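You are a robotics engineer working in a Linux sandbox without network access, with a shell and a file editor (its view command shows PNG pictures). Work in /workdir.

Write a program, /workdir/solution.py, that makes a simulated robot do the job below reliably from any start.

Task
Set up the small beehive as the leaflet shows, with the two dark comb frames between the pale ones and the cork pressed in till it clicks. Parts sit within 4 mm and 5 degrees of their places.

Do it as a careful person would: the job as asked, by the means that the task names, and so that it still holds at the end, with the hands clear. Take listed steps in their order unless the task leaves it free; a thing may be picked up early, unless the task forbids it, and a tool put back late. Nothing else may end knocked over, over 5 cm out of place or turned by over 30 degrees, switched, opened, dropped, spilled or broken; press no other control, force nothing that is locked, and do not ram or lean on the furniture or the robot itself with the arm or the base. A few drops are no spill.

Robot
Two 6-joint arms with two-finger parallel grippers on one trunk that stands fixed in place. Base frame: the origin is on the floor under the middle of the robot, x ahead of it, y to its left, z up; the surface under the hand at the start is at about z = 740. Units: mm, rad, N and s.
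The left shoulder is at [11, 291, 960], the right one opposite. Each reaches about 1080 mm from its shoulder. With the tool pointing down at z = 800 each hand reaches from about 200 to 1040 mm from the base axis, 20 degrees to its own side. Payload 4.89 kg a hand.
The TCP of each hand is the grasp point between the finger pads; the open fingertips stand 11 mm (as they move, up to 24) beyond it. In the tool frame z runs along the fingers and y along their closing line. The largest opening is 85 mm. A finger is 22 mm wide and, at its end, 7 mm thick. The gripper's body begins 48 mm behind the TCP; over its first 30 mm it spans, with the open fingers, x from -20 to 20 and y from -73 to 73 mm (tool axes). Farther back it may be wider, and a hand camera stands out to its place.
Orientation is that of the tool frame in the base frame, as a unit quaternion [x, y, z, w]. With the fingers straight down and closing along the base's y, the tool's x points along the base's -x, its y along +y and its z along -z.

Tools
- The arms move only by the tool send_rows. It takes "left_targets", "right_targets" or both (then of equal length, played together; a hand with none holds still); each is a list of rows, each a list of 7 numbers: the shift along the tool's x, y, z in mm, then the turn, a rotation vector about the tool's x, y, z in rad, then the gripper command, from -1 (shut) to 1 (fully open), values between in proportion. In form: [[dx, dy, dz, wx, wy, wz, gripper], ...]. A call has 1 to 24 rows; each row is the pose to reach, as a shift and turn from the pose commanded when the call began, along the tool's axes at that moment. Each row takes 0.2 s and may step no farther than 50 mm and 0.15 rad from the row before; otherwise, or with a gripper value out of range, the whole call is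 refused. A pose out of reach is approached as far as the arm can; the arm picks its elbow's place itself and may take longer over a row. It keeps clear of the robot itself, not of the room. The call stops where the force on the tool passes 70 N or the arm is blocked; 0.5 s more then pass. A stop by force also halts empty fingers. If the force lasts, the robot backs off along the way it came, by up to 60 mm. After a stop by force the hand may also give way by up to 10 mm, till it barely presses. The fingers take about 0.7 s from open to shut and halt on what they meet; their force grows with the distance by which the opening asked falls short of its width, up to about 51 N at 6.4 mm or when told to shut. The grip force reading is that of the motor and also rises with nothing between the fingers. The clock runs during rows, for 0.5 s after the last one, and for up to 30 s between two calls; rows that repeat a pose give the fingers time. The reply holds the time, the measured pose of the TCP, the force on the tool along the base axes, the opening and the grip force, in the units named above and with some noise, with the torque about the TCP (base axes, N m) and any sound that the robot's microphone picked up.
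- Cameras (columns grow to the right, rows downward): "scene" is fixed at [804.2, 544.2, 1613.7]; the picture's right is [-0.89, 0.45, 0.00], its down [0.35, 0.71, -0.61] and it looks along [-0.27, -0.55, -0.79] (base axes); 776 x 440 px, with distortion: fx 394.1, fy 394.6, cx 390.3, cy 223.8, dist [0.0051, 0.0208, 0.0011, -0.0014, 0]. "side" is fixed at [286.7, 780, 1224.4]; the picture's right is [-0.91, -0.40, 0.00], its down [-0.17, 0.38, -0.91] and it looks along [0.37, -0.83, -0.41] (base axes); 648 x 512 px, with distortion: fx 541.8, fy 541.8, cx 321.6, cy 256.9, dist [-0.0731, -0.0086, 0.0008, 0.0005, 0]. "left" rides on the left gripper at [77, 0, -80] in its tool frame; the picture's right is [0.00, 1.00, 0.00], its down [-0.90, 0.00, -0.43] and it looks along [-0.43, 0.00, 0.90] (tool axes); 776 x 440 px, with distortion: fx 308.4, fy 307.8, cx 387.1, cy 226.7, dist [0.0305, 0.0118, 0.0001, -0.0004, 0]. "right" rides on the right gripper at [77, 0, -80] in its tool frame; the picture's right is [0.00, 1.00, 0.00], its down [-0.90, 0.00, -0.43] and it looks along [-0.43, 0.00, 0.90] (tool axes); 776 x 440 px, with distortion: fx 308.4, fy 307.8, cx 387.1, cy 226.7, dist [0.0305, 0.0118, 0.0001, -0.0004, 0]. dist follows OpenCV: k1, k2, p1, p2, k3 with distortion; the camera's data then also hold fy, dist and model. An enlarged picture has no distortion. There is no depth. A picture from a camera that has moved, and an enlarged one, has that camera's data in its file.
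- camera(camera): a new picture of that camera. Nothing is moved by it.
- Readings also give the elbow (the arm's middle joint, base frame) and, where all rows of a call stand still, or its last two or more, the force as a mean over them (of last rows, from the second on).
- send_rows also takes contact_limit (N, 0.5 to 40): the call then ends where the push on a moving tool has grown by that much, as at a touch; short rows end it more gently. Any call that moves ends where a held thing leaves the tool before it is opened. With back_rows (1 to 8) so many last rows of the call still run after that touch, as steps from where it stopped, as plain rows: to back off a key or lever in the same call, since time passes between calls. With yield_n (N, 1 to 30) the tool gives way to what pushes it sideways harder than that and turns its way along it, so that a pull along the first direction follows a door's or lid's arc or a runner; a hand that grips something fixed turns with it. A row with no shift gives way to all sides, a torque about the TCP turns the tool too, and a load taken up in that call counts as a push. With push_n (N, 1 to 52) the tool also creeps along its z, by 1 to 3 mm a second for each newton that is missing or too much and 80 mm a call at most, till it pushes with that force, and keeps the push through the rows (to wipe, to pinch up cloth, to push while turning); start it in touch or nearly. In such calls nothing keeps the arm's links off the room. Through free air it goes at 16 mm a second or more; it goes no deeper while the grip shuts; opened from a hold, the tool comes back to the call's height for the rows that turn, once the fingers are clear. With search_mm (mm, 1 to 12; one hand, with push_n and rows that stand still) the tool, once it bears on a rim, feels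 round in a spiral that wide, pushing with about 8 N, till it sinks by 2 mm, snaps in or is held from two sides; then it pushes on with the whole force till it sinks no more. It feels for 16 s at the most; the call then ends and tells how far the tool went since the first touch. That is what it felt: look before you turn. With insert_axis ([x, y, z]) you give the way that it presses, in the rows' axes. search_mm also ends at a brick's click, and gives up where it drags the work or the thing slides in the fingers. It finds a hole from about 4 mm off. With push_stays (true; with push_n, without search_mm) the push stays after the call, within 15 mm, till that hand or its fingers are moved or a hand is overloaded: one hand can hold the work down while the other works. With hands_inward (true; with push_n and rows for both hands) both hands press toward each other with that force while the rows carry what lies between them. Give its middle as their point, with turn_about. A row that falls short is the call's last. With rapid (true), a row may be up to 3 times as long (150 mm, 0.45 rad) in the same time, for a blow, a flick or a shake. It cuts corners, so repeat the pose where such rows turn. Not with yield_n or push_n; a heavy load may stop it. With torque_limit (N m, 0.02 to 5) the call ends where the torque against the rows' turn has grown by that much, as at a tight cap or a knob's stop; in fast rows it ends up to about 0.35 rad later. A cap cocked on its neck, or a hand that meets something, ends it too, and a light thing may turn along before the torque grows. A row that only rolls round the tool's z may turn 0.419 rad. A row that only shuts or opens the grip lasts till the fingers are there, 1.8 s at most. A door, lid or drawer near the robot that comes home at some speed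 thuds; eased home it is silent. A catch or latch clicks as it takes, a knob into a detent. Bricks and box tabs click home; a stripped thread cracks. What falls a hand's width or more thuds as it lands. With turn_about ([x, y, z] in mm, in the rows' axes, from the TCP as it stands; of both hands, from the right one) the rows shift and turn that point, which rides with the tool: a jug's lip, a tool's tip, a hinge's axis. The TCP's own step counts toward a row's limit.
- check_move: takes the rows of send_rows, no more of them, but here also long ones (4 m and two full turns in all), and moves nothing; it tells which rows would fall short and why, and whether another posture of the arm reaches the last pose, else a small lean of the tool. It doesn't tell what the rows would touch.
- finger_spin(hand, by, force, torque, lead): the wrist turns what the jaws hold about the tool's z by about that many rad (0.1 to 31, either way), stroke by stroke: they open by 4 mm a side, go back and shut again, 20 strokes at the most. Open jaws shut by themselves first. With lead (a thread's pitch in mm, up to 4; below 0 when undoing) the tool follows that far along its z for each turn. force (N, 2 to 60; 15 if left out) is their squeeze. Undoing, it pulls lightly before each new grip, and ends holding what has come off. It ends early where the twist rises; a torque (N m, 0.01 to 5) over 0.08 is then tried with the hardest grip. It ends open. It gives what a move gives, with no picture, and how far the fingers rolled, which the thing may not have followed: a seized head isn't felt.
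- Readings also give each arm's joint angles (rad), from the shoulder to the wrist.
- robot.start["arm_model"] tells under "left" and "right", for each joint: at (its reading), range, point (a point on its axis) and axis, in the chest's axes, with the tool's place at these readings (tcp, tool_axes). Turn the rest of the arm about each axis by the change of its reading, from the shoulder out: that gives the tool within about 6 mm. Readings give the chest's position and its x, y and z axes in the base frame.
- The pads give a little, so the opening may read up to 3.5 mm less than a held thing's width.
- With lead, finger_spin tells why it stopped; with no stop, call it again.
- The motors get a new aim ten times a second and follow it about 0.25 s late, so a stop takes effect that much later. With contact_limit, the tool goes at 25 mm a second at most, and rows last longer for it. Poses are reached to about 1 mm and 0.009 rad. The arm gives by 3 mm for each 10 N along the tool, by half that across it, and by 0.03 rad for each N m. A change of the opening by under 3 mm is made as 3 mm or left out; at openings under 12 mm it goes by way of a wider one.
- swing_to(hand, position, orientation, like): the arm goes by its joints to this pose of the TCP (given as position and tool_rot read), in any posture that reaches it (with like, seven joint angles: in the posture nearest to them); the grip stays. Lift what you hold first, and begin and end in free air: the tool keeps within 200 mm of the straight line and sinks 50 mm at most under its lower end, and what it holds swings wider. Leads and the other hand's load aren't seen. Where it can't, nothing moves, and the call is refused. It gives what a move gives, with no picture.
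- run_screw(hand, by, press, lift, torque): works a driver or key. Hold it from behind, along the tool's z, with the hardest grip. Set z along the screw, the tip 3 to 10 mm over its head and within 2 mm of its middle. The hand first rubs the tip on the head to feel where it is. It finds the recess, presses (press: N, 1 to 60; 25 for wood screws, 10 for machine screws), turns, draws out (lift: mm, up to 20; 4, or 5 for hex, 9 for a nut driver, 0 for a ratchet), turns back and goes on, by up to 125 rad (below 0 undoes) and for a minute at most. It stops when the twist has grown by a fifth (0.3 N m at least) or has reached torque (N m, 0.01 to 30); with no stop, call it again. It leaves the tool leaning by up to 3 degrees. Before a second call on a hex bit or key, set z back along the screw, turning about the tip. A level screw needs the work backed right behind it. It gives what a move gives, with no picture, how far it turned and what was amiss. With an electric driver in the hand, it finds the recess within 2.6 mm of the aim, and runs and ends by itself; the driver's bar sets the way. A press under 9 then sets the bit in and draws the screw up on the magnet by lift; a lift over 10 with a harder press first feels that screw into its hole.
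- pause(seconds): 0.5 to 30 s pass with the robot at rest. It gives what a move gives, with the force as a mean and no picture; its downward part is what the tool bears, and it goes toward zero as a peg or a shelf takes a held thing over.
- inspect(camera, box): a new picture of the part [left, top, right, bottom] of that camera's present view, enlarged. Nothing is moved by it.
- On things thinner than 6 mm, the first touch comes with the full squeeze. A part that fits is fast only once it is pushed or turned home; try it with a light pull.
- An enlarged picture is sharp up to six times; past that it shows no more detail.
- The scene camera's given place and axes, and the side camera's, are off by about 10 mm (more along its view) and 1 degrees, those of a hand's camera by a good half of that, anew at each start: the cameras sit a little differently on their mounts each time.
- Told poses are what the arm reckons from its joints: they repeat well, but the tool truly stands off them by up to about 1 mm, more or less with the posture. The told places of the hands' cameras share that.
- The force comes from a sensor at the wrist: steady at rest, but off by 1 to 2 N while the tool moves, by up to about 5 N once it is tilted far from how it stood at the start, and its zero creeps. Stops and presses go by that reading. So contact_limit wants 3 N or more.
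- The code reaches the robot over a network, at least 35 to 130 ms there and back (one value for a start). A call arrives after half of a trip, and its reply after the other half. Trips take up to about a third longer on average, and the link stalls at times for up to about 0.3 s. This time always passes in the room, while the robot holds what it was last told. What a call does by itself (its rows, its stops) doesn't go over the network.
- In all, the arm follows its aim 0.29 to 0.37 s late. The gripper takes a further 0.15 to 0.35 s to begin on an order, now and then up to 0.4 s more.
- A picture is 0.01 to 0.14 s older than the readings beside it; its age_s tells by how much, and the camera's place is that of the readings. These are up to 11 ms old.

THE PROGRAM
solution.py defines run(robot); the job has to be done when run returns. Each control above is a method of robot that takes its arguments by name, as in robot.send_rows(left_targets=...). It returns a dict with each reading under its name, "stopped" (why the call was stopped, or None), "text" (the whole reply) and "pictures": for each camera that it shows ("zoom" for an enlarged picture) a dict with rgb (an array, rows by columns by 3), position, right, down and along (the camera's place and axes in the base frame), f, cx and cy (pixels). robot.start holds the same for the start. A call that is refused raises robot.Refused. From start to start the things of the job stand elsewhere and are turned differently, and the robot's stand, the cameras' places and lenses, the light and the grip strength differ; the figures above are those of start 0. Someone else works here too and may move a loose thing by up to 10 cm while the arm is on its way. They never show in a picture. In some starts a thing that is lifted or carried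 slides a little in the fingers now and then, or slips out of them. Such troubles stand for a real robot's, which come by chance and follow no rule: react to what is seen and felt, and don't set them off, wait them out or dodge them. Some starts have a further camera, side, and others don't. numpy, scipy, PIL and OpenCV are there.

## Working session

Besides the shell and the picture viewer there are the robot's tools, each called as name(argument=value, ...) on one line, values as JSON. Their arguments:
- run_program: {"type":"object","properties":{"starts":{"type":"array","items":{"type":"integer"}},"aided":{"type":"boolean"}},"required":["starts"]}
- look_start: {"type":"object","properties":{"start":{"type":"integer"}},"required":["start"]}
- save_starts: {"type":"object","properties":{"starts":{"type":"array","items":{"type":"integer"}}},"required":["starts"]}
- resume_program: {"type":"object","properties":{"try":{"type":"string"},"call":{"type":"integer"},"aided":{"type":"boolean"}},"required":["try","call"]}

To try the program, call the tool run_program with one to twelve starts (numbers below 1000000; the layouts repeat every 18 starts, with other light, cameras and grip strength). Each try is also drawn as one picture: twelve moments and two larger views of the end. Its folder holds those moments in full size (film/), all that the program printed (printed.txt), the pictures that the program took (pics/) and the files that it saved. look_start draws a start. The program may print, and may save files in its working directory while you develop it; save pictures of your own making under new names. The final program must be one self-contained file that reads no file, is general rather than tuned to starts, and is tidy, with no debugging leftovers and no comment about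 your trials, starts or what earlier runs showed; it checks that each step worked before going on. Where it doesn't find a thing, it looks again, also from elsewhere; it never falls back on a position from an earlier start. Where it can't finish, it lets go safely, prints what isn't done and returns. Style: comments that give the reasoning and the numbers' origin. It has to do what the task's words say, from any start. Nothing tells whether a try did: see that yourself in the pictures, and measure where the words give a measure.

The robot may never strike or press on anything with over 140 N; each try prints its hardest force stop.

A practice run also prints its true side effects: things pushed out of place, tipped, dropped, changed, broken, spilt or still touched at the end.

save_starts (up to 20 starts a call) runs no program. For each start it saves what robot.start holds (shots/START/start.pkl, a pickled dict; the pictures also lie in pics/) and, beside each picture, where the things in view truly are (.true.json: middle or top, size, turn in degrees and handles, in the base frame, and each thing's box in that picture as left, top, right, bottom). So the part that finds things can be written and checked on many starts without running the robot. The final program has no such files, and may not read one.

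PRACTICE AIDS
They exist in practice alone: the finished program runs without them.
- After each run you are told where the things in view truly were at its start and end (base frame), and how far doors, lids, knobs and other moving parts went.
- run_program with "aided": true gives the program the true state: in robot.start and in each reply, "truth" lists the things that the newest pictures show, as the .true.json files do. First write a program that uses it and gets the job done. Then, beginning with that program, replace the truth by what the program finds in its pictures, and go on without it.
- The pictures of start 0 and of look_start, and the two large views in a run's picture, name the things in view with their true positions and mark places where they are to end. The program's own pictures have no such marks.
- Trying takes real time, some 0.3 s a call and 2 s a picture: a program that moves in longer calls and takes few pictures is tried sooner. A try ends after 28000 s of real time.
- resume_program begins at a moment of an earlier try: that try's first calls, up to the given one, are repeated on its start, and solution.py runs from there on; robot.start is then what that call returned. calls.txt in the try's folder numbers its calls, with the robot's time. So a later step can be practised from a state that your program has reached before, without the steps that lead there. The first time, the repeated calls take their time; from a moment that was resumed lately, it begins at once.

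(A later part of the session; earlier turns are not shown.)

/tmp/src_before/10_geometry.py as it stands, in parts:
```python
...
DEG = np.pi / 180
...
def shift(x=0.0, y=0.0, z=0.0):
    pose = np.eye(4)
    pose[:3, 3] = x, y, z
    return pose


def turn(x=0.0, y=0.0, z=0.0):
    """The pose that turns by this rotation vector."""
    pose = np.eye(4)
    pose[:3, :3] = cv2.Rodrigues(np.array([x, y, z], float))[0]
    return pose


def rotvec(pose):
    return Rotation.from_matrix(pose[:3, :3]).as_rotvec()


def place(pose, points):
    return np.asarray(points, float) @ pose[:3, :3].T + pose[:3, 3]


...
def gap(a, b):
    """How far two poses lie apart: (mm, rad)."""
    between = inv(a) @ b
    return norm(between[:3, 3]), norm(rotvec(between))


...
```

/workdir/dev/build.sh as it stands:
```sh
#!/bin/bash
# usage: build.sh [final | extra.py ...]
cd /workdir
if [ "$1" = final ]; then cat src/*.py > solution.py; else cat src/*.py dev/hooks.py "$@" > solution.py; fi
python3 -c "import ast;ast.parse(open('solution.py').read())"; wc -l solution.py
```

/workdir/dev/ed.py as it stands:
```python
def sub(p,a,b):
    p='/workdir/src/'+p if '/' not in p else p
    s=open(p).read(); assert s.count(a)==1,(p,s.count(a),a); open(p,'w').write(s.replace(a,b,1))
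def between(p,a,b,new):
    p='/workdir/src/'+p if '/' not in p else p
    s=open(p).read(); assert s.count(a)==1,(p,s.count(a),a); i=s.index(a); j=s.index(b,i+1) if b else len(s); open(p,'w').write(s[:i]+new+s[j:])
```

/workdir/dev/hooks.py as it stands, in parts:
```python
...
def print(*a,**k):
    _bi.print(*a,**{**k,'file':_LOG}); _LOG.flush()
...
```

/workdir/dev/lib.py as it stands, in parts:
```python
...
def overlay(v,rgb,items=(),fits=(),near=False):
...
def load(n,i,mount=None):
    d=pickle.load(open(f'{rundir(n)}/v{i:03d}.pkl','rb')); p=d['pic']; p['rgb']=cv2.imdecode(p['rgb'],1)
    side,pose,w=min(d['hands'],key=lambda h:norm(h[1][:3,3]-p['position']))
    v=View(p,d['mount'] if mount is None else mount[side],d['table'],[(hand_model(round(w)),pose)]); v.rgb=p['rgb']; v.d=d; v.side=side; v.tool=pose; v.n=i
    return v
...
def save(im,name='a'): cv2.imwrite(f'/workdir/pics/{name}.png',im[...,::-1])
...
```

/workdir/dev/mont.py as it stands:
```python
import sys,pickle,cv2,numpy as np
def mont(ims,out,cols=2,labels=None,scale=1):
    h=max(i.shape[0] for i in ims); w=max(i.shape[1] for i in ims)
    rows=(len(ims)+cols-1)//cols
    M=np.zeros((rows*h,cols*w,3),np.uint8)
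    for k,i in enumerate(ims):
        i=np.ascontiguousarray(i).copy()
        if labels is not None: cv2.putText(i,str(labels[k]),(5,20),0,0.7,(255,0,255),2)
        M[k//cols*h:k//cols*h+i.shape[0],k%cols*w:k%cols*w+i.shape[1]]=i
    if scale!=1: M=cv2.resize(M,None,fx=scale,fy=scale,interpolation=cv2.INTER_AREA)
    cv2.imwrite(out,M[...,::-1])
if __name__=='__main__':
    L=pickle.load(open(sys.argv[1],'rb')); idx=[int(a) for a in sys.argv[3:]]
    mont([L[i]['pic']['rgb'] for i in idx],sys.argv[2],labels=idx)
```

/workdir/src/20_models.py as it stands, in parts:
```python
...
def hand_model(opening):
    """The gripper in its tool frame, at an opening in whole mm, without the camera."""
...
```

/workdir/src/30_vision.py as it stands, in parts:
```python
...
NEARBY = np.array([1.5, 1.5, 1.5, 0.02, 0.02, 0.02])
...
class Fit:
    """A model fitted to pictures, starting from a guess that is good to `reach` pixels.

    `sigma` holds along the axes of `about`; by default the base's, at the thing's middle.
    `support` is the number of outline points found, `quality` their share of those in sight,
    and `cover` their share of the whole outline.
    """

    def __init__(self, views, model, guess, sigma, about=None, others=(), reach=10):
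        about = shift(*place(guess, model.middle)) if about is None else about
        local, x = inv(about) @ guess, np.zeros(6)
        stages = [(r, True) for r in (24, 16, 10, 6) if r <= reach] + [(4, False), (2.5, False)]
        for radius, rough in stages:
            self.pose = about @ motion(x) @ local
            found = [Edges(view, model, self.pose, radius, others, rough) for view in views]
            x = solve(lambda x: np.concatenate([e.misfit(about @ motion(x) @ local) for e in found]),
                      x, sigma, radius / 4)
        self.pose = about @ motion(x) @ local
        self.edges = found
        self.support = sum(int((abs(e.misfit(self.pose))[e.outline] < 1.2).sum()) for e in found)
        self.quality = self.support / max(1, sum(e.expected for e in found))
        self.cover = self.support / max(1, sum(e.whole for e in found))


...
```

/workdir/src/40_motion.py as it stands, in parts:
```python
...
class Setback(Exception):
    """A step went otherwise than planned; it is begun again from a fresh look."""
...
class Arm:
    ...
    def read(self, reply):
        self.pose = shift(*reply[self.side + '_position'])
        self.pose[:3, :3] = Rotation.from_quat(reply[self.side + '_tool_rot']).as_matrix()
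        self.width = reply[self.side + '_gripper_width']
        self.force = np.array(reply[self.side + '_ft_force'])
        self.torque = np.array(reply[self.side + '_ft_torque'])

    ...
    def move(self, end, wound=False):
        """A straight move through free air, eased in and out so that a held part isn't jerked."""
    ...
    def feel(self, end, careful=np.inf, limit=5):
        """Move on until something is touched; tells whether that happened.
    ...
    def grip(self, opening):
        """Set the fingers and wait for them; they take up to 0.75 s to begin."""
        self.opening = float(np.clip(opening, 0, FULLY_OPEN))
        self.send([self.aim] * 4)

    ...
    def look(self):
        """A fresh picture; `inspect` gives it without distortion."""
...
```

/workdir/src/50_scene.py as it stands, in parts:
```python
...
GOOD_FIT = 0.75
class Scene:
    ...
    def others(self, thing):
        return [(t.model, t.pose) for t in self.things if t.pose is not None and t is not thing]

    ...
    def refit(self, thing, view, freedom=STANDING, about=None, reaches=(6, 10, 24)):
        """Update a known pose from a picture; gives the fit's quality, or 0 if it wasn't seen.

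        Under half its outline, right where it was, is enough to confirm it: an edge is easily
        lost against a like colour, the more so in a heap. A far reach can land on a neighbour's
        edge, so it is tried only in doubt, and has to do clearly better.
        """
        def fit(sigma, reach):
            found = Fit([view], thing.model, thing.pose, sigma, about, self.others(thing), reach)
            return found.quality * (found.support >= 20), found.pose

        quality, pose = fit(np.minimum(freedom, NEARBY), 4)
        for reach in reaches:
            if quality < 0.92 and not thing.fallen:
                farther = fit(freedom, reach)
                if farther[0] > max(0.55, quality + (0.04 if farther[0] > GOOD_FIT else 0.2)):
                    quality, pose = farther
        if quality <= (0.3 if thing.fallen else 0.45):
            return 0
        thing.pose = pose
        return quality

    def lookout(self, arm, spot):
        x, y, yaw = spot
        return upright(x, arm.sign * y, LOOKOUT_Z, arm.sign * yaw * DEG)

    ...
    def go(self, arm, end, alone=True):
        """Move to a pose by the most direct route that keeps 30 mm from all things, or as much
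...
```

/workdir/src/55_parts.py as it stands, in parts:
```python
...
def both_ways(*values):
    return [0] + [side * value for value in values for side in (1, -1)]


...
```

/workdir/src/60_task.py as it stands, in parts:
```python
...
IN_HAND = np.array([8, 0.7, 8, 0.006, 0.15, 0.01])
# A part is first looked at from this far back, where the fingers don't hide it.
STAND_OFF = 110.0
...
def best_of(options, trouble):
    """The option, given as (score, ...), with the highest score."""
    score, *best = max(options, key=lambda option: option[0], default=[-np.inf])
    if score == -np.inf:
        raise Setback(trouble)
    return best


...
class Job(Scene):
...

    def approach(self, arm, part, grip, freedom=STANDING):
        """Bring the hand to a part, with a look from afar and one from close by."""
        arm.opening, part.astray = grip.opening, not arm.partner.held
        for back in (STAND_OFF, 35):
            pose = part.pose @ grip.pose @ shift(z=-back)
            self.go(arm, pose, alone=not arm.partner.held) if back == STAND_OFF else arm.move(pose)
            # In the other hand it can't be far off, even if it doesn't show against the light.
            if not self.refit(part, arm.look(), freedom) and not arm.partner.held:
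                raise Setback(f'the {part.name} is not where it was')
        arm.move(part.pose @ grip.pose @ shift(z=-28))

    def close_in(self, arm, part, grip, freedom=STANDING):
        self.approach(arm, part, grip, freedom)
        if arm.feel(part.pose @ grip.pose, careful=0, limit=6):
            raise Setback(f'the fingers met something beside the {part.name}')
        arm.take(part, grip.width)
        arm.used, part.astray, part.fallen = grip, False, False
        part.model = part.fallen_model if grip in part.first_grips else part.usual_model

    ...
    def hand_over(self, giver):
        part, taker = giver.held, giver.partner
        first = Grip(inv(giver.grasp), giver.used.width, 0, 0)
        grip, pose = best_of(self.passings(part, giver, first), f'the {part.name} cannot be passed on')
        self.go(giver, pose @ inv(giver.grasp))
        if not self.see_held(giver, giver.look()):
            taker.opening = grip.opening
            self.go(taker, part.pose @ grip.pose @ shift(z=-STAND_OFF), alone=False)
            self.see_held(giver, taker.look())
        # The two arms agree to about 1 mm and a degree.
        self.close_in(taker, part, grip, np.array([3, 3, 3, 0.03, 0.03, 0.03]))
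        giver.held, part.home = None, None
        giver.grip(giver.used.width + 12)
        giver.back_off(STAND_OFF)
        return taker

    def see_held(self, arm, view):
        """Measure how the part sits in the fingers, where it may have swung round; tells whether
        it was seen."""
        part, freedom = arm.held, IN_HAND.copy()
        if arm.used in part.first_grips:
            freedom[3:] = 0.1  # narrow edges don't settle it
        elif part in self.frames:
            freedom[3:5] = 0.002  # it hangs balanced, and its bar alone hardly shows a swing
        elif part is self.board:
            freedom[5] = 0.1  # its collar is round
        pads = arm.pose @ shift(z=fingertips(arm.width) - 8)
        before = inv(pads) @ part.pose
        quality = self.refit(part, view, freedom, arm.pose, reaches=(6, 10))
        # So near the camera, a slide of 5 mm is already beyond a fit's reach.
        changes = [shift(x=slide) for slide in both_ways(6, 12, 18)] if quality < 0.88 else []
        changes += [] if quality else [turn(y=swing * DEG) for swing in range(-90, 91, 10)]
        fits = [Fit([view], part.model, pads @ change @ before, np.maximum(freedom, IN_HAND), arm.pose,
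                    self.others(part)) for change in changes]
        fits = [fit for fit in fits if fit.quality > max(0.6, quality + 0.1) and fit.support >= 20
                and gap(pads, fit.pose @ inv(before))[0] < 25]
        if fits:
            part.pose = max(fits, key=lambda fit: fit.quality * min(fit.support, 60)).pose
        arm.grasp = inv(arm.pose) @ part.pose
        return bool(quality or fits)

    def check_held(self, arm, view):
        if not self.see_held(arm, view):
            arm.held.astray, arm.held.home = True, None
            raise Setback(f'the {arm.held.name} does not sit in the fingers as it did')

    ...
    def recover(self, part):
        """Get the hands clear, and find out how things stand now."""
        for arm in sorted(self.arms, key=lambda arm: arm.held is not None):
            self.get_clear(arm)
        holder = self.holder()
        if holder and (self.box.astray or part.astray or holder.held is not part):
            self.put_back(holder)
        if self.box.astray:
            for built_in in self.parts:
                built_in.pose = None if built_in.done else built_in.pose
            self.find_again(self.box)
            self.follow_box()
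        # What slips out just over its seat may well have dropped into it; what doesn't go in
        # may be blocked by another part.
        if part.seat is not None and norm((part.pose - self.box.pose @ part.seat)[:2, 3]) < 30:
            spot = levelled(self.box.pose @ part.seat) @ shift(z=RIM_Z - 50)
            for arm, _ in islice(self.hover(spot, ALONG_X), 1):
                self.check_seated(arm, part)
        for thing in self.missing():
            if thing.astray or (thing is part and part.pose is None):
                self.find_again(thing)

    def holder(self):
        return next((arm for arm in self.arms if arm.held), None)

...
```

```bash
cd /workdir && cat > dev/_x.py <<'EOF'
exec(open('/workdir/dev/lib.py').read())
holds=[h for h in pickle.load(open('/workdir/dev/holds.pkl','rb')) if h['run']=='020:34' and h['name']=='roof']
J=Job(FakeRobot); arm=J.arms[0]; N={t.name:t for t in J.things}
h=holds[0]; part=N[h['name']]; ims=[]
for G in (shift(x=6)@h['grasp'],h['grasp']):
  for i,c,tilt,lean in h['views'][:2]:
    v=load(h['run'],i); arm.pose=v.tool; v.near=[(hand_model(max(0,round(w)-2)),p) for _,p,w in v.d['hands']]
    arm.width=part.grips[0].width; arm.held=part; arm.used=part.grips[0]
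    for nm,T in v.d['poses'].items(): N[nm].pose=T
    part.pose=v.tool@G; ok=J.see_held(arm,v); G=inv(v.tool)@part.pose
    f=Fit([v],part.model,part.pose,NEARBY,None,J.others(part),4)
    print(i,ok,place(G,part.model.middle)-c,rotvec(G@inv(h['nominal']))/DEG,f.quality,f.support,f.cover)
    ims.append(overlay(v,v.rgb,[(part.model,part.pose)],[f]))
save(np.vstack([np.hstack(ims[:2]),np.hstack(ims[2:4])]))
EOF
python3 dev/_x.py
```

```text
94 True [-0.23 -0.48 -1.06] [-0.03  0.01 -0.22] 0.9774436090225563 130 0.45614035087719296
95 True [-0.13 -0.57 -0.32] [ 0.01  0.01 -0.34] 0.924812030075188 123 0.43157894736842106
94 True [-0.23 -0.47 -1.06] [-0.02  0.01 -0.21] 0.9774436090225563 130 0.45614035087719296
95 True [-0.13 -0.57 -0.33] [ 0.01  0.   -0.34] 0.924812030075188 123 0.43157894736842106
```

View /workdir/pics/a.png

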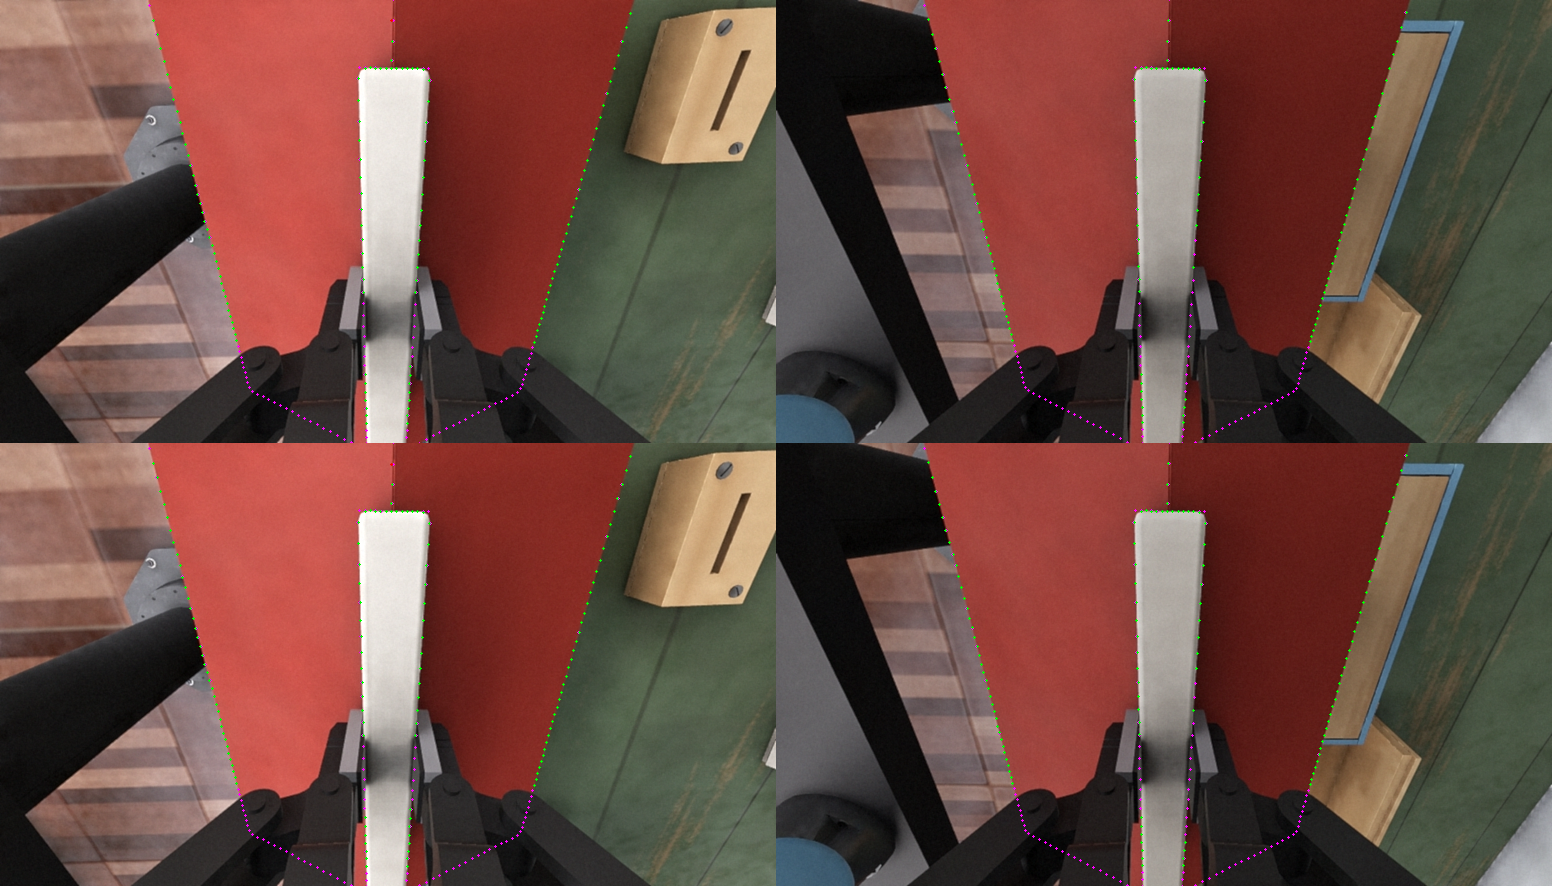

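```bash
cd /workdir && sed -i 's/if quality < 0.88 else \[\]/if quality < 0.92 else []/; s/max(0.6, quality + 0.1) and/max(0.6, quality + 0.06) and/' src/60_task.py && (for p in roof cork gate feeder board; do echo $p; python3 dev/t_held2.py $p "[(0,0,0),(6,0,0),(-6,0,0),(0,0,10)]" 1; done > /tmp/a.txt) & (cd /workdir; sleep 1; python3 dev/t_held2.py frame "[(0,0,0),(-10,0,0),(0,7,0)]" 1); wait; cat /tmp/a.txt
```

```text
s per call 0.10215136060174906
(0, 0, 0) 177 unseen 0 median [0.11 0.06 0.71 0.07] p90 [1.06 1.19 1.2  0.81] max [3.72 2.75 3.93 2.1 ] worst x [['029:6', 40], ['029:6', 39], ['029:4', 57]]
(-10, 0, 0) 177 unseen 0 median [0.22 0.23 0.74 0.2 ] p90 [1.42 1.21 1.21 1.14] max [6.37 2.42 3.07 4.18] worst x [['020:31', 19], ['016:29', 22], ['016:29', 23]]
(0, 7, 0) 177 unseen 0 median [0.08 0.09 0.72 0.07] p90 [1.04 1.27 1.25 0.82] max [2.02 2.76 3.   2.05] worst x [['020:35', 24], ['029:4', 57], ['020:35', 23]]
roof
s per call 0.10607139766216278
(0, 0, 0) 20 unseen 0 median [-0.17  0.17 -0.85  0.11] p90 [0.97 0.81 0.74 0.33] max [12.06  1.04  1.    0.38] worst x [['016:20', 86], ['022:15', 102], ['022:15', 103]]
(6, 0, 0) 20 unseen 0 median [ 8.34  0.15 -0.9   0.11] p90 [10.26  0.79  0.71  0.32] max [10.37  1.06  0.97  0.39] worst x [['022:15', 103], ['016:25', 86], ['022:15', 102]]
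(-6, 0, 0) 20 unseen 0 median [ 5.96  0.15 -0.86  0.11] p90 [6.49 0.79 0.68 0.32] max [7.03 1.06 1.01 0.38] worst x [['027:102', 39], ['016:25', 86], ['027:102', 40]]
(0, 0, 10) 20 unseen 0 median [ 0.37  0.17 -0.85  0.12] p90 [16.91  0.8   0.67  0.32] max [18.03  1.04  1.03  0.39] worst x [['016:25', 86], ['016:25', 87], ['022:1', 96]]
cork
s per call 0.17616068028114937
(0, 0, 0) 21 unseen 0 median [ 0.38  0.26 -0.47 -0.35] p90 [1.09 1.11 0.9  3.83] max [1.2  1.37 0.96 7.67] worst x [['022:15', 85], ['020:35', 76], ['022:1', 78]]
(6, 0, 0) 21 unseen 0 median [ 0.36  0.12 -0.47 -0.34] p90 [ 1.38  1.31  0.88 12.  ] max [ 2.14  1.5   2.01 17.84] worst x [['020:34', 89], ['022:1', 78], ['020:34', 88]]
(-6, 0, 0) 21 unseen 0 median [ 0.36  0.25 -0.47 -0.29] p90 [ 1.08  1.09  0.85 11.15] max [ 1.76  1.37  0.9  12.71] worst x [['020:31', 81], ['022:1', 78], ['020:35', 76]]
(0, 0, 10) 21 unseen 0 median [ 0.33  0.16 -0.46 -0.44] p90 [2.05 0.99 1.88 7.79] max [2.33 1.47 2.17 8.69] worst x [['016:25', 80], ['016:25', 78], ['016:25', 79]]
gate
s per call 0.08597031401263343
(0, 0, 0) 24 unseen 0 median [ 0.38  0.05 -0.19 -0.1 ] p90 [0.98 0.97 0.5  0.48] max [1.19 2.17 0.63 0.81] worst x [['016:26', 67], ['019:9', 342], ['019:9', 341]]
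(6, 0, 0) 24 unseen 0 median [ 0.47  0.02 -0.15 -0.24] p90 [1.07 0.88 0.62 0.88] max [1.22 1.95 1.46 2.2 ] worst x [['019:9', 342], ['019:9', 341], ['016:26', 67]]
(-6, 0, 0) 24 unseen 0 median [ 0.35  0.08 -0.2  -0.08] p90 [0.98 0.96 0.56 0.52] max [1.2  2.14 0.64 0.77] worst x [['016:26', 67], ['019:9', 342], ['019:9', 341]]
(0, 0, 10) 24 unseen 0 median [ 0.33  0.05 -0.2  -0.09] p90 [0.96 1.19 0.44 0.48] max [1.23 2.17 0.66 0.82] worst x [['016:26', 67], ['019:9', 342], ['019:9', 341]]
feeder
s per call 0.1732677879432837
(0, 0, 0) 30 unseen 0 median [-0.03  0.08  0.46  0.22] p90 [0.74 0.91 0.98 0.52] max [0.98 1.24 1.31 0.83] worst x [['020:35', 49], ['020:35', 48], ['016:21', 50]]
(6, 0, 0) 30 unseen 0 median [-0.04  0.07  0.5   0.23] p90 [0.76 0.92 0.96 0.53] max [0.98 1.24 1.36 0.87] worst x [['020:35', 49], ['020:35', 48], ['016:21', 50]]
(-6, 0, 0) 30 unseen 0 median [-0.03  0.06  0.46  0.23] p90 [0.73 0.93 0.99 0.51] max [1.   1.26 1.22 0.78] worst x [['020:35', 49], ['020:35', 48], ['016:21', 50]]
(0, 0, 10) 30 unseen 0 median [-0.03  0.07  0.44  0.22] p90 [0.75 0.92 1.06 0.42] max [1.02 1.3  1.26 0.8 ] worst x [['020:35', 49], ['020:35', 48], ['016:21', 50]]
board
s per call 0.13684840900142017
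(0, 0, 0) 27 unseen 0 median [ 0.33  0.    0.24 -0.01] p90 [0.89 0.82 0.52 1.66] max [1.08 1.63 0.77 3.29] worst x [['020:31', 75], ['020:31', 73], ['020:35', 68]]
(6, 0, 0) 27 unseen 0 median [ 0.33 -0.02  0.24 -0.01] p90 [0.89 0.85 0.52 1.67] max [1.09 1.66 0.77 3.29] worst x [['020:31', 75], ['020:31', 73], ['020:35', 68]]
(-6, 0, 0) 27 unseen 0 median [ 0.33  0.    0.24 -0.01] p90 [0.89 0.83 0.52 1.67] max [1.08 1.63 0.77 3.29] worst x [['020:31', 75], ['020:31', 73], ['020:35', 68]]
(0, 0, 10) 27 unseen 0 median [ 0.33 -0.    0.24 -0.  ] p90 [0.89 0.84 0.52 1.66] max [1.08 1.63 0.77 3.29] worst x [['020:31', 75], ['020:31', 73], ['020:35', 68]]
```

```bash
cd /workdir && cat > dev/_x.py <<'EOF'
exec(open('/workdir/dev/lib.py').read())
J=Job(FakeRobot); arm=J.arms[0]; N={t.name:t for t in J.things}; ims=[]
for run,dx in (('016:20',0),('016:25',6)):
  h=[h for h in pickle.load(open('/workdir/dev/holds.pkl','rb')) if h['run']==run and h['name']=='roof'][0]
  part=N[h['name']]; G=shift(x=dx)@h['grasp']
  for i,c,tilt,lean in h['views'][:3]:
    v=load(h['run'],i); arm.pose=v.tool; v.near=[(hand_model(max(0,round(w)-2)),p) for _,p,w in v.d['hands']]
    arm.width=part.grips[0].width; arm.held=part; arm.used=part.grips[0]
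    for nm,T in v.d['poses'].items(): N[nm].pose=T
    part.pose=v.tool@G; ok=J.see_held(arm,v); G=inv(v.tool)@part.pose
    f=Fit([v],part.model,part.pose,NEARBY,None,J.others(part),4)
    g=Fit([v],part.model,v.tool@h['grasp'],NEARBY,None,J.others(part),4)
    print(i,ok,place(G,part.model.middle)-c,rotvec(G@inv(h['nominal']))/DEG,f.quality,f.support,f.cover,'right',g.quality,g.support)
    ims.append(overlay(v,v.rgb,[(part.model,part.pose)],[f])[:,130:650])
save(np.vstack([np.hstack(ims[:3]),np.hstack(ims[3:6])]))
EOF
python3 dev/_x.py
```

```text
84 True [-0.31 -0.17 -1.32] [ 0.    0.19 -0.11] 0.9545454545454546 126 0.44680851063829785 right 0.9015151515151515 119
85 True [-0.45  0.22 -0.87] [-0.13  0.16 -0.12] 0.9621212121212122 127 0.450354609929078 right 0.9242424242424242 122
86 True [11.89 -0.08 -1.64] [-0.09  0.12 -0.16] 0.9487179487179487 111 0.3908450704225352 right 0.9389312977099237 123
85 True [18.28  0.43 -1.2 ] [-0.3  -0.13 -0.1 ] 0.9652173913043478 111 0.3881118881118881 right 0.9615384615384616 125
86 True [18.65  0.44 -0.89] [-0.27 -0.21 -0.06] 0.9557522123893806 108 0.3776223776223776 right 0.96875 124
87 True [18.3   0.85 -1.5 ] [-0.21 -0.28 -0.05] 0.9646017699115044 109 0.3811188811188811 right 0.9692307692307692 126
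```

View /workdir/pics/a.png

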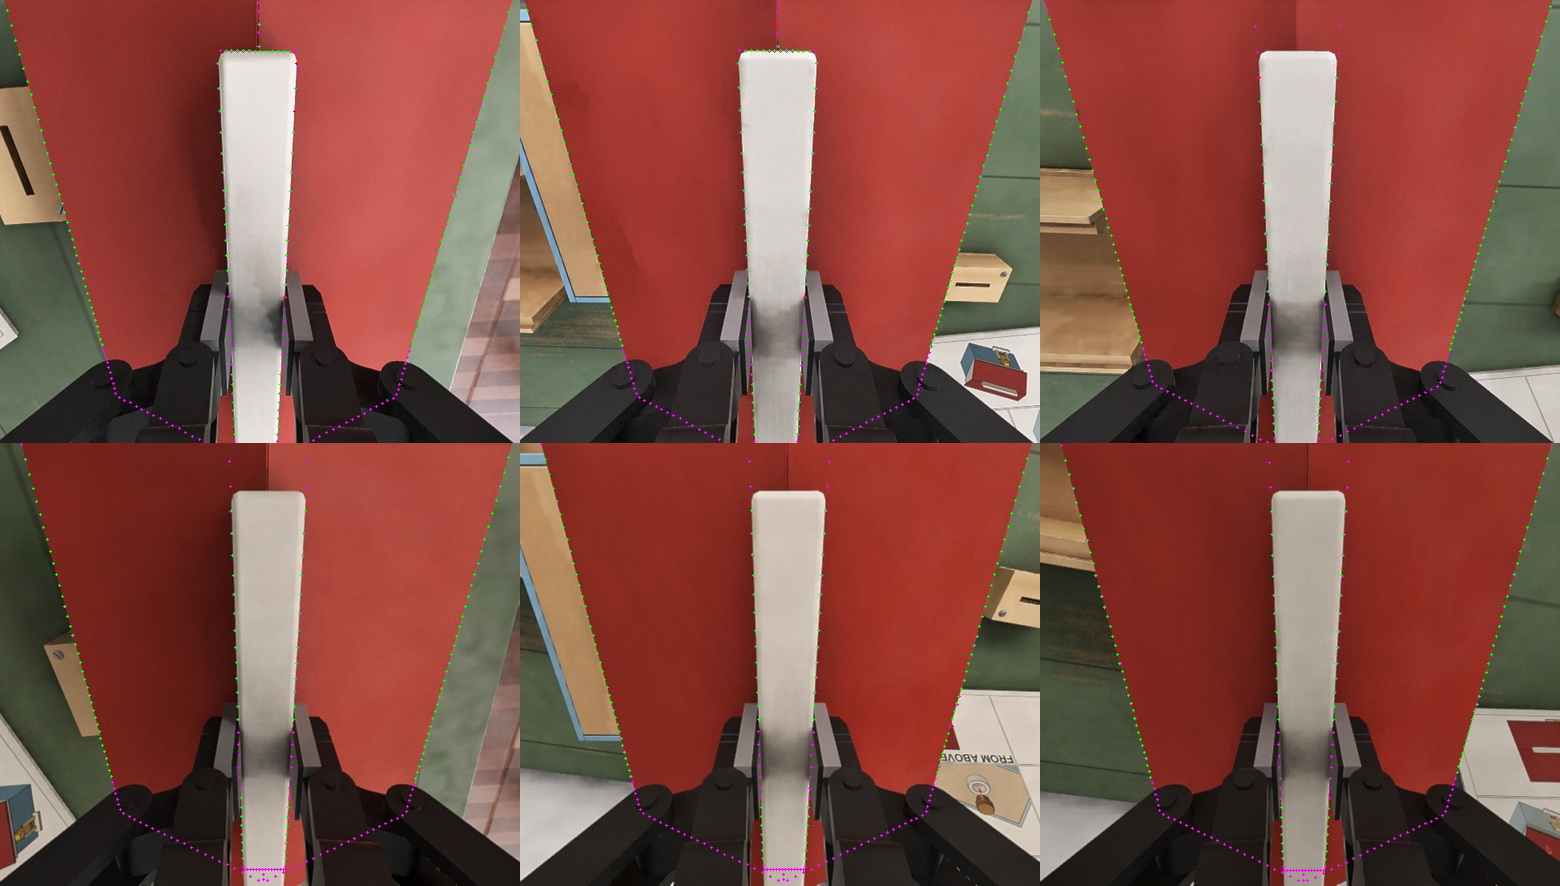

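```bash
cd /workdir && cat > dev/_e.py <<'EOF'
exec(open('/workdir/dev/ed.py').read())
between('src/50_scene.py','''        """Update a known pose from a picture; gives''','''    def lookout''','''        """Update a known pose from a picture; gives the fit, if the thing was seen.

        Under half its outline, right where it was, is enough to confirm it: an edge is easily
        lost against a like colour, the more so in a heap. A far reach can land on a neighbour's
        edge, so it is tried only in doubt, and has to do clearly better.
        """
        def fit(sigma, reach):
            found = Fit([view], thing.model, thing.pose, sigma, about, self.others(thing), reach)
            return found.quality * (found.support >= 20), found

        quality, best = fit(np.minimum(freedom, NEARBY), 4)
        for reach in reaches:
            if quality < 0.92 and not thing.fallen:
                farther = fit(freedom, reach)
                if farther[0] > max(0.55, quality + (0.04 if farther[0] > GOOD_FIT else 0.2)):
                    quality, best = farther
        if quality <= (0.3 if thing.fallen else 0.45):
            return None
        thing.pose = best.pose
        return best

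''')
sub('src/30_vision.py','''        self.quality = self.support / max(1, sum(e.expected for e in found))
''','''        self.missed = sum(e.expected for e in found) - self.support
        self.quality = self.support / max(1, self.support + self.missed)
''')
sub('src/30_vision.py','''    `support` is the number of outline points found, `quality` their share of those in sight,
    and `cover` their share of the whole outline.''','''    `support` is the number of outline points found, `missed` that of the others in sight;
    `quality` is the found ones' share of both, and `cover` their share of the whole outline.''')
between('src/60_task.py','''        quality = self.refit(part, view, freedom, arm.pose, reaches=(6, 10))
''','''    def check_held''','''        seen = self.refit(part, view, freedom, arm.pose, reaches=(6, 10))
        # So near the camera, a slide of 5 mm is already beyond a fit's reach.
        changes = [] if seen and seen.quality > 0.92 else [shift(x=x) for x in both_ways(6, 12, 18)]
        changes += [] if seen else [turn(y=swing * DEG) for swing in range(-90, 91, 10)]
        fits = [Fit([view], part.model, pads @ change @ before, np.maximum(freedom, IN_HAND), arm.pose,
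                    self.others(part)) for change in changes]
        least = (seen.quality + 0.06, seen.support) if seen else (0, 19)
        fits = [fit for fit in fits if fit.quality > max(0.6, least[0]) and fit.support > least[1]
                and gap(pads, fit.pose @ inv(before))[0] < 25]
        if fits:
            part.pose = max(fits, key=lambda fit: fit.support - 2 * fit.missed).pose
        arm.grasp = inv(arm.pose) @ part.pose
        return bool(seen or fits)

''')
EOF
python3 dev/_e.py; (for p in roof cork gate; do echo $p; python3 dev/t_held2.py $p "[(0,0,0),(6,0,0),(-6,0,0),(0,0,10),(0,0,-30)]" 1; done > /tmp/a.txt) & (cd /workdir; sleep 1; python3 dev/t_held2.py frame "[(0,0,0),(-10,0,0),(10,0,0)]" 1); wait; cat /tmp/a.txt
```

```text
s per call 0.11744839920187897
(0, 0, 0) 177 unseen 0 median [0.11 0.1  0.71 0.05] p90 [1.06 1.23 1.2  0.7 ] max [3.72 2.71 3.93 2.08] worst x [['029:6', 40], ['029:6', 39], ['029:4', 57]]
(-10, 0, 0) 177 unseen 0 median [0.18 0.23 0.77 0.22] p90 [1.33 1.21 1.16 1.07] max [4.42 2.42 3.11 3.72] worst x [['016:29', 22], ['016:20', 31], ['016:29', 23]]
(10, 0, 0) 177 unseen 0 median [0.26 0.2  0.84 0.26] p90 [1.2  1.19 1.25 1.05] max [6.68 2.56 3.43 3.18] worst x [['020:31', 19], ['020:35', 24], ['016:18', 14]]
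roof
s per call 0.12095449765523275
(0, 0, 0) 20 unseen 0 median [-0.23  0.17 -0.85  0.11] p90 [0.84 0.81 0.74 0.33] max [1.16 1.04 1.   0.38] worst x [['022:15', 102], ['022:15', 103], ['027:102', 39]]
(6, 0, 0) 20 unseen 0 median [ 0.16  0.17 -0.85  0.12] p90 [5.   0.81 0.74 0.33] max [5.47 1.04 1.02 0.39] worst x [['022:1', 96], ['022:1', 97], ['016:21', 86]]
(-6, 0, 0) 20 unseen 0 median [-0.03  0.17 -0.85  0.12] p90 [2.03 0.82 0.74 0.33] max [11.16  1.04  1.03  0.39] worst x [['016:21', 86], ['016:21', 87], ['027:102', 39]]
(0, 0, 10) 20 unseen 0 median [ 0.2   0.17 -0.85  0.12] p90 [18.3   0.81  0.67  0.32] max [19.36  1.04  1.03  0.39] worst x [['022:1', 96], ['022:1', 97], ['016:25', 86]]
(0, 0, -30) 20 unseen 0 median [-0.24  0.17 -0.83  0.12] p90 [9.83 0.81 0.75 0.33] max [14.92  1.04  1.04  0.38] worst x [['020:35', 95], ['016:21', 86], ['016:21', 87]]
cork
s per call 0.19312362670898436
(0, 0, 0) 21 unseen 0 median [ 0.38  0.26 -0.47 -0.35] p90 [1.09 1.11 0.9  3.83] max [1.2  1.37 0.96 7.67] worst x [['022:15', 85], ['020:35', 76], ['022:1', 78]]
(6, 0, 0) 21 unseen 0 median [ 0.36  0.12 -0.47 -0.34] p90 [ 1.38  1.31  0.88 12.  ] max [ 2.14  1.5   2.01 17.84] worst x [['020:34', 89], ['022:1', 78], ['020:34', 88]]
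(-6, 0, 0) 21 unseen 0 median [ 0.23  0.25 -0.3  -0.2 ] p90 [ 1.56  1.09  1.02 11.06] max [ 1.63  1.37  1.44 12.63] worst x [['020:31', 81], ['020:34', 88], ['022:1', 78]]
(0, 0, 10) 21 unseen 0 median [ 0.33  0.16 -0.46 -0.44] p90 [2.05 0.99 1.88 7.79] max [2.33 1.47 2.17 8.69] worst x [['016:25', 80], ['016:25', 78], ['016:25', 79]]
(0, 0, -30) 21 unseen 0 median [ 0.29  0.25 -0.32 -0.28] p90 [1.18 1.1  0.88 8.45] max [1.7  1.38 1.07 9.15] worst x [['020:31', 81], ['022:1', 78], ['020:35', 76]]
gate
s per call 0.11172365479999119
(0, 0, 0) 24 unseen 0 median [ 0.38  0.05 -0.19 -0.1 ] p90 [0.98 0.97 0.5  0.48] max [1.19 2.17 0.63 0.81] worst x [['016:26', 67], ['019:9', 342], ['019:9', 341]]
(6, 0, 0) 24 unseen 0 median [ 0.47  0.02 -0.15 -0.24] p90 [1.07 0.88 0.62 0.88] max [1.22 1.95 1.46 2.2 ] worst x [['019:9', 342], ['019:9', 341], ['016:26', 67]]
(-6, 0, 0) 24 unseen 0 median [ 0.35  0.1  -0.2  -0.08] p90 [0.98 0.95 0.56 0.52] max [1.2  2.11 0.67 0.86] worst x [['016:26', 67], ['019:9', 342], ['019:9', 341]]
(0, 0, 10) 24 unseen 0 median [ 0.33  0.06 -0.2  -0.09] p90 [0.99 1.18 0.41 0.48] max [1.23 2.16 0.63 0.75] worst x [['016:26', 67], ['019:9', 342], ['020:31', 66]]
(0, 0, -30) 24 unseen 0 median [ 0.38  0.17 -0.19 -0.06] p90 [0.95 0.95 0.53 0.49] max [1.35 2.04 0.71 0.86] worst x [['016:26', 67], ['019:9', 342], ['019:9', 341]]
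```

```bash
cd /workdir && cat > dev/_e.py <<'EOF'
exec(open('/workdir/dev/ed.py').read())
between('src/60_task.py','''        least = (seen.quality + 0.06, seen.support) if seen else (0, 19)
''','''    def check_held''','''        quality, support = (seen.quality, seen.support) if seen else (0, 19)
        # Points that are found speak for a fit; those that are missed, and a long slide, against it.
        options = [(fit.support - 2 * fit.missed - gap(pads, fit.pose @ inv(before))[0] / 2, fit.pose)
                   for fit in fits if fit.quality > max(0.6, quality + 0.06) and fit.support > support]
        if options:
            part.pose, = best_of(options, '')
        arm.grasp = inv(arm.pose) @ part.pose
        return bool(seen or options)

''')
sub('src/60_task.py','''        if holder and (self.box.astray or part.astray or holder.held is not part):
''','''        # Taking a part anew also clears up any doubt as to how it sits in the fingers.
        if holder and (part.home is not None or part.astray or self.box.astray or holder.held is not part):
''')
EOF
python3 dev/_e.py; grep -n "hand_over" -A22 runs/030_start2/log.txt | cut -c1-170 | head -60; for r in runs/029*; do echo $r; grep -c hand_over $r/log.txt; done
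```

```text
38:[282 t603] hand_over right
39-[282 t603] go right (570.1,-20.1,1003.2 h179.7 t-135.3,0.8)
40-     v13 FALLEN q0.58 n43 c0.17 moved 1.4mm 1.1deg (641.4,-68.3,929.2 h-88.1 t-44.8,-0.1)
41-     v13 FALLEN q0.62 n47 c0.18 moved 3.0mm 3.6deg (641.0,-67.1,928.1 h-84.6 t-44.9,-0.5)
42-     v13 FALLEN q0.55 n42 c0.16 moved 2.8mm 3.0deg (641.3,-66.8,928.6 h-85.8 t-43.7,-1.1)
43-     v13 FALLEN q0.57 n43 c0.17 moved 2.7mm 2.9deg (641.3,-66.9,928.7 h-86.1 t-43.7,-1.0)
44-     grasp [-71.83 -85.73  18.96] axis tilt [ 0.43 57.29] width 11.9  vs seat [ 13.59  74.75 169.4 ] [ 33.76 -36.09  84.22]
45-[284 t606] close_in left second dark frame  
46-[284 t606] approach left second dark frame  
47-[284 t606] go left (641.6,78.4,1076.9 h-179.1 t135.2,2.6)
48-     v14 FALLEN q0.87 n104 c0.69 moved 3.6mm 1.0deg (640.4,-71.5,927.7 h-89.5 t-44.5,0.1)
49-     v14 FALLEN q0.87 n104 c0.69 moved 3.9mm 1.0deg (640.5,-71.9,927.9 h-89.5 t-44.8,0.2)
50-     v14 FALLEN q0.87 n104 c0.69 moved 4.0mm 1.0deg (640.6,-72.0,927.8 h-89.5 t-44.8,0.2)
51-     v14 FALLEN q0.98 n121 c0.70 moved 6.9mm 7.2deg (638.7,-73.9,926.2 h-89.6 t-44.9,6.8)
52-     v15 FALLEN q0.85 n106 c0.71 moved 2.6mm 1.4deg (640.6,-73.7,928.0 h-89.3 t-45.8,5.8)
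53-     v15 FALLEN q0.86 n106 c0.71 moved 2.6mm 1.2deg (640.6,-73.7,928.0 h-89.4 t-45.8,6.0)
54-     v15 FALLEN q0.88 n109 c0.73 moved 2.8mm 1.4deg (640.7,-74.0,928.1 h-89.4 t-45.9,5.8)
55-     v15 FALLEN q0.88 n109 c0.73 moved 2.8mm 1.4deg (640.7,-73.9,928.1 h-89.4 t-45.9,5.9)
56-     #290 left {'contact_limit': 6} rows 7 asked [ 0.2  -0.09 27.98] at [651.3, -3.5, 996.2] F [-1.2, -0.5, -0.9] T [-0.02, -0.16, 0.14] w 40.5   
57-   taken, width 21.6
58-[293 t623] put_in left
59-[293 t623] bring left
60-[293 t623] go left (652.2,6.9,1000.3 h92.0 t6.2,-179.7)
runs/029_start2
1
runs/029_start3
2
runs/029_start4
0
runs/029_start6
1
```

```bash
cd /workdir && cat > dev/_e.py <<'EOF'
exec(open('/workdir/dev/ed.py').read())
between('src/60_task.py','''    def approach(self''','''        if arm.feel(part.pose @ grip.pose, careful=0''','''    def approach(self, arm, part, grip):
        """Bring the hand to a part, with a look from afar and one from close by."""
        alone = not arm.partner.held
        arm.opening, part.astray = grip.opening, alone
        for back in (STAND_OFF, 35):
            pose = part.pose @ grip.pose @ shift(z=-back)
            self.go(arm, pose, alone) if back == STAND_OFF else arm.move(pose)
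            if not alone:
                # In the other hand it can't be far off, even if it doesn't show against the light.
                self.refit(part, arm.look(), PASSED_ON, reaches=(6, 10))
            elif not self.refit(part, arm.look()):
                raise Setback(f'the {part.name} is not where it was')
        arm.move(part.pose @ grip.pose @ shift(z=-28))

    def close_in(self, arm, part, grip):
        self.approach(arm, part, grip)
''')
sub('src/60_task.py','''        # The two arms agree to about 1 mm and a degree.
        self.close_in(taker, part, grip, np.array([3, 3, 3, 0.03, 0.03, 0.03]))
''','''        self.close_in(taker, part, grip)
''')
sub('src/60_task.py','''# A part is first looked at from''','''# The two arms and their cameras agree on a part's place to about 2 mm and a degree.
PASSED_ON = np.array([3, 3, 3, 0.02, 0.02, 0.02])
# A part is first looked at from''')
EOF
python3 dev/_e.py; cat dev/resume.sh; cat dev/drops.py; sed -n 1,37p runs/030_start2/log.txt | cut -c1-150
```

```text
#!/bin/bash
# usage: resume.sh RUN:START CALL [body]  -> builds solution.py that goes on from that state
cd /workdir
python3 - "$@" <<'P'
import sys,glob,base64,pickle,zlib
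r,s=sys.argv[1].split(':'); d=glob.glob(f'/workdir/runs/{int(r):03d}_start{s}')[0]
b=base64.b64encode(zlib.compress(open(f'{d}/state{int(sys.argv[2]):03d}.pkl','rb').read())).decode()
body=sys.argv[3] if len(sys.argv)>3 else 'go_on(J)'
open('/workdir/dev/_res.py','w').write(f'''
def dev_run(robot):
    robot.start={{'chest position':[0,0,960],'chest axes':np.eye(3),**robot.start}}
    robot.start['pictures']={{s:{{'rgb':np.zeros((440,776,3))}} for s in ('left','right')}}
    DEV.calls={int(sys.argv[2])}
    J=Job(robot); _load(J,_p.loads(_z.decompress(_b64.b64decode('{b}')))); [a.look() for a in J.arms]
    {body}
''')
print(d.split('/')[-1])
P
dev/build.sh dev/_res.py
class DROP: left=None; rng=None
_mv=Arm.move
def _move(self,end,wound=False):
    if self.held and DROP.left is not None and not self.partner.held and self.held is DROP.part:
        d=gap(self.aim,end)[0]
        if d>DROP.left:
            line=Line(self,self.aim,end,wound); n=min(22,int(line.rows)+2); k=max(1,int(n*DROP.left/d)); back=inv(self.aim)
            ps=[line.at(min(1,(i+1)/max(n,line.rows))) for i in range(min(n,k+2))]
            rows=[[float(v) for v in (*(back@p)[:3,3],*rotvec(back@p),-1 if i<k else 2*(self.width+16)/85-1)] for i,p in enumerate(ps)]
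            rows+=[rows[-1][:6]+[2*(self.width+16)/85-1]]*2
            r=self.robot.send_rows(**{self.side+'_targets':rows[:24]}); self.read(r); self.aim=self.pose
            self.held.pose=self.pose@self.grasp; p=self.held; self.held=None; p.astray=True; DROP.left=None; self.opening=self.width
            raise Setback(f'TEST DROP {p.name} at {p.middle.round()}')
        DROP.left-=d
    _mv(self,end,wound)
Arm.move=_move

ATTEMPTS=4
def dev_run(robot):
    J=Job(robot); persist(lambda a:J.survey())
    rng=np.random.default_rng(int(abs(J.box.pose[0,3]*10)))
    J.parts=[J.parts[k] for k in WHICH]
    for part in list(J.parts):
        if part is J.cork and not J.board.done or part.pose is None: J.parts.remove(part); continue
        far=norm((part.middle-J.box.middle)[:2])
        DROP.part,DROP.left=part,(rng.uniform(45,130) if rng.random()<0.35 else 130+rng.uniform(0.1,1.0)*far)
        if not persist(lambda again: J.build_in(part,again)) or not part.done:
            print('FAILED',part.name); _bi.print('FAILED',part.name)
            DROP.left=None; persist(lambda a:J.leave()); J.parts.remove(part)
        DROP.left=None
    persist(lambda a:J.leave())
[249 t0] fetch second dark frame
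   plan second dark frame ('left', 'first', '(0.0,8.2,-4.7 h90.0 t35.0,0.0)', 21, 39, np.float64(0.0), 'lean', 35, 'room', np.float64(32.4))
[249 t0] close_in left second dark frame 
[249 t0] approach left second dark frame  
[249 t0] go left (453.5,164.9,926.3 h176.0 t-171.3,12.0)
     v2 FALLEN q0.84 n175 c0.84 moved 0.6mm 0.2deg (524.1,159.8,831.4 h-93.9 t-12.1,-179.1)
     v3 FALLEN q0.76 n136 c0.67 moved 0.7mm 0.3deg (523.6,159.9,831.8 h-94.0 t-12.6,-179.2)
     #255 left {'contact_limit': 6} rows 7 asked [ 0.13 -0.12 27.96] at [515.8, 160.0, 836.4] F [-1.1, -1.7, 0.6] T [0.25, -0.11, 0.19] w 39.2   
   taken, width 20.0
     #257 left {} rows 4 asked [-28.62  -0.37 -40.98] at [515.9, 159.9, 886.8] F [-0.7, -1.4, 0.1] T [0.22, -0.09, 0.13] w 0.0 STOP stopped in row 4 (
Setback: the second dark frame slipped out of the fingers.
[257 t542] recover second dark frame
[260 t548] find_again second dark frame
[260 t548] go left (473.4,29.7,1054.0 h180.0 t-180.0,0.0)
[262 t551] go left (363.4,159.7,1054.0 h180.0 t-180.0,0.0)
[264 t553] go left (473.4,289.7,1054.0 h180.0 t-180.0,0.0)
[266 t556] locate_anyhow second dark frame  
   ANYHOW [4, 5, 6] q0.95 c0.95 a1.8 [511. 130. 749.] tilt 88 ('comb frame', array([-0.7,  0.4, -1.5]), 89)
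[266 t556] go left (384.0,73.9,939.5 h135.0 t127.3,-127.3)
[268 t566] go left (398.2,243.6,939.5 h135.0 t127.3,-127.3)
[270 t569] go left (567.9,257.7,939.5 h135.0 t127.3,-127.3)
   ANYHOW [7, 8, 9] q0.90 c0.90 a0.8 [511. 130. 750.] tilt 89 ('comb frame', array([-0.9,  0.2, -1.1]), 89)
[272 t571] fetch second dark frame
   plan second dark frame ('right', 'first', '(17.5,-72.0,86.0 h-90.0 t0.0,-90.0)', 12, 30, np.float64(0.0), 'lean', 1, 'room', 40)
[272 t571] close_in right second dark frame 
[272 t571] approach right second dark frame  
[272 t571] go right (430.4,124.1,878.3 h-148.6 t-152.5,-93.0)
[272 t571] go left (450.0,660.0,1150.0 h120.0 t90.0,-155.9)
     v10 FALLEN q0.94 n222 c0.87 moved 1.3mm 0.2deg (536.3,91.4,748.6 h-66.1 t-78.4,-41.3)
     v11 FALLEN q0.96 n167 c0.65 moved 0.4mm 0.0deg (536.6,91.5,748.5 h-66.1 t-78.4,-41.4)
     #279 right {'contact_limit': 6} rows 7 asked [-0.07 -0.03 27.88] at [431.1, 127.1, 767.9] F [0.4, 0.8, 0.4] T [-0.12, 0.09, 0.02] w 30.0   
   taken, width 11.9
     v12 FALLEN q0.86 n62 c0.24 moved 0.8mm 1.0deg (536.8,92.2,902.5 h-58.7 t-74.6,-46.0)
     v12 FALLEN q0.83 n59 c0.23 moved 1.2mm 0.4deg (536.8,91.7,903.6 h-82.1 t-83.6,-30.5)
     v12 FALLEN q0.86 n62 c0.24 moved 2.2mm 3.2deg (536.6,92.5,900.6 h-8.4 t-50.5,-74.1)
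     v12 FALLEN q0.88 n63 c0.25 moved 2.1mm 3.1deg (536.6,92.5,900.7 h-8.9 t-50.8,-73.9)
     grasp [-71.81 -85.71  17.59] axis tilt [ 0.38 57.29] width 11.9  vs seat [112.12 -89.5  142.83] [ 88.43 -51.14  92.26]
```

```bash
cd /workdir && for r in runs/029* runs/030*; do echo == $r; grep -E "plan .*'first'|taken|slipped|TEST DROP|FAILED|hand_over" $r/log.txt | cut -c1-130; done | head -90
```

```text
== runs/029_start2
Setback: TEST DROP first pale frame at [ 719. -126.  946.].
   plan first pale frame ('right', 'first', '(21.1,-79.7,86.0 h-110.0 t-30.8,-84.6)', 12, 30, np.float64(0.12), 'lean', 20, 'room'
[60 t155] hand_over right
Setback: TEST DROP second pale frame at [ 760. -266.  923.].
Setback: TEST DROP first dark frame at [ 761. -215.  923.].
Setback: TEST DROP second dark frame at [ 718. -191.  947.].
   plan second dark frame ('right', 'first', '(0.0,-26.8,-4.8 h90.0 t35.0,0.0)', 19, 37, np.float64(0.22), 'lean', 37, 'room', np.
Setback: the second dark frame slipped out of the fingers.
   plan second dark frame ('left', 'first', '(0.0,8.2,-4.8 h90.0 t35.0,0.0)', 19, 37, np.float64(0.0), 'lean', 35, 'room', np.floa
Setback: the second dark frame slipped out of the fingers.
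FAILED second dark frame
== runs/029_start3
Setback: TEST DROP first pale frame at [528.  -6. 948.].
   plan first pale frame ('right', 'first', '(13.4,83.2,86.0 h-50.0 t57.9,-68.9)', 12, 30, np.float64(0.0), 'lean', 32, 'room', np
[59 t158] hand_over right
Setback: TEST DROP second pale frame at [ 610. -316.  923.].
Setback: TEST DROP first dark frame at [499.  28. 949.].
Setback: TEST DROP second dark frame at [518. -78. 947.].
   plan second dark frame ('right', 'first', '(-16.4,78.0,86.0 h-110.0 t30.8,84.6)', 12, 30, np.float64(0.0), 'lean', 21, 'room', 
[231 t502] hand_over right
== runs/029_start4
Setback: TEST DROP first pale frame at [ 721. -175.  947.].
Setback: the first pale frame slipped out of the fingers.
Setback: TEST DROP second pale frame at [ 759. -315.  923.].
Setback: TEST DROP first dark frame at [ 760. -266.  891.].
Setback: TEST DROP second dark frame at [ 677. -153.  947.].
   plan second dark frame ('right', 'first', '(0.0,61.2,51.0 h90.0 t0.0,169.1)', 19, 37, np.float64(0.0), 'lean', 13, 'room', np.f
   plan second dark frame ('right', 'first', '(0.0,61.2,51.0 h90.0 t0.0,169.1)', 19, 37, np.float64(0.0), 'lean', 13, 'room', np.f
   plan second dark frame ('right', 'first', '(0.0,61.2,51.0 h90.0 t0.0,169.1)', 19, 37, np.float64(0.0), 'lean', 13, 'room', np.f
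FAILED second dark frame
== runs/029_start6
Setback: TEST DROP first pale frame at [ 646. -103.  948.].
Setback: TEST DROP second pale frame at [ 659. -316.  924.].
Setback: TEST DROP first dark frame at [ 660. -266.  923.].
Setback: TEST DROP second dark frame at [ 603. -172.  947.].
   plan second dark frame ('right', 'first', '(20.8,79.6,89.9 h-70.0 t34.2,-94.0)', 12, 30, np.float64(0.62), 'lean', 22, 'room', 
[211 t456] hand_over right
== runs/030_start2
   plan second dark frame ('left', 'first', '(0.0,8.2,-4.7 h90.0 t35.0,0.0)', 21, 39, np.float64(0.0), 'lean', 35, 'room', np.floa
   taken, width 20.0
Setback: the second dark frame slipped out of the fingers.
   plan second dark frame ('right', 'first', '(17.5,-72.0,86.0 h-90.0 t0.0,-90.0)', 12, 30, np.float64(0.0), 'lean', 1, 'room', 40
   taken, width 11.9
[282 t603] hand_over right
   taken, width 21.6
```

```bash
cd /workdir && dev/resume.sh 30:2 272 "p=J.parts[3]; persist(lambda again: J.build_in(p,again)); persist(lambda a:J.leave())"; head -5 runs/030_start2/calls.txt; ls runs/030_start2/state*
```

```text
030_start2
2360 solution.py
1 3.7 s send_rows
2 7.4 s send_rows
3 7.5 s inspect
4 11.0 s send_rows
5 11.1 s inspect
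runs/030_start2/state249.pkl
runs/030_start2/state272.pkl
runs/030_start2/state282.pkl
runs/030_start2/state293.pkl
runs/030_start2/state321.pkl
runs/030_start2/state350.pkl
runs/030_start2/state395.pkl
runs/030_start2/state429.pkl
runs/030_start2/state464.pkl
```

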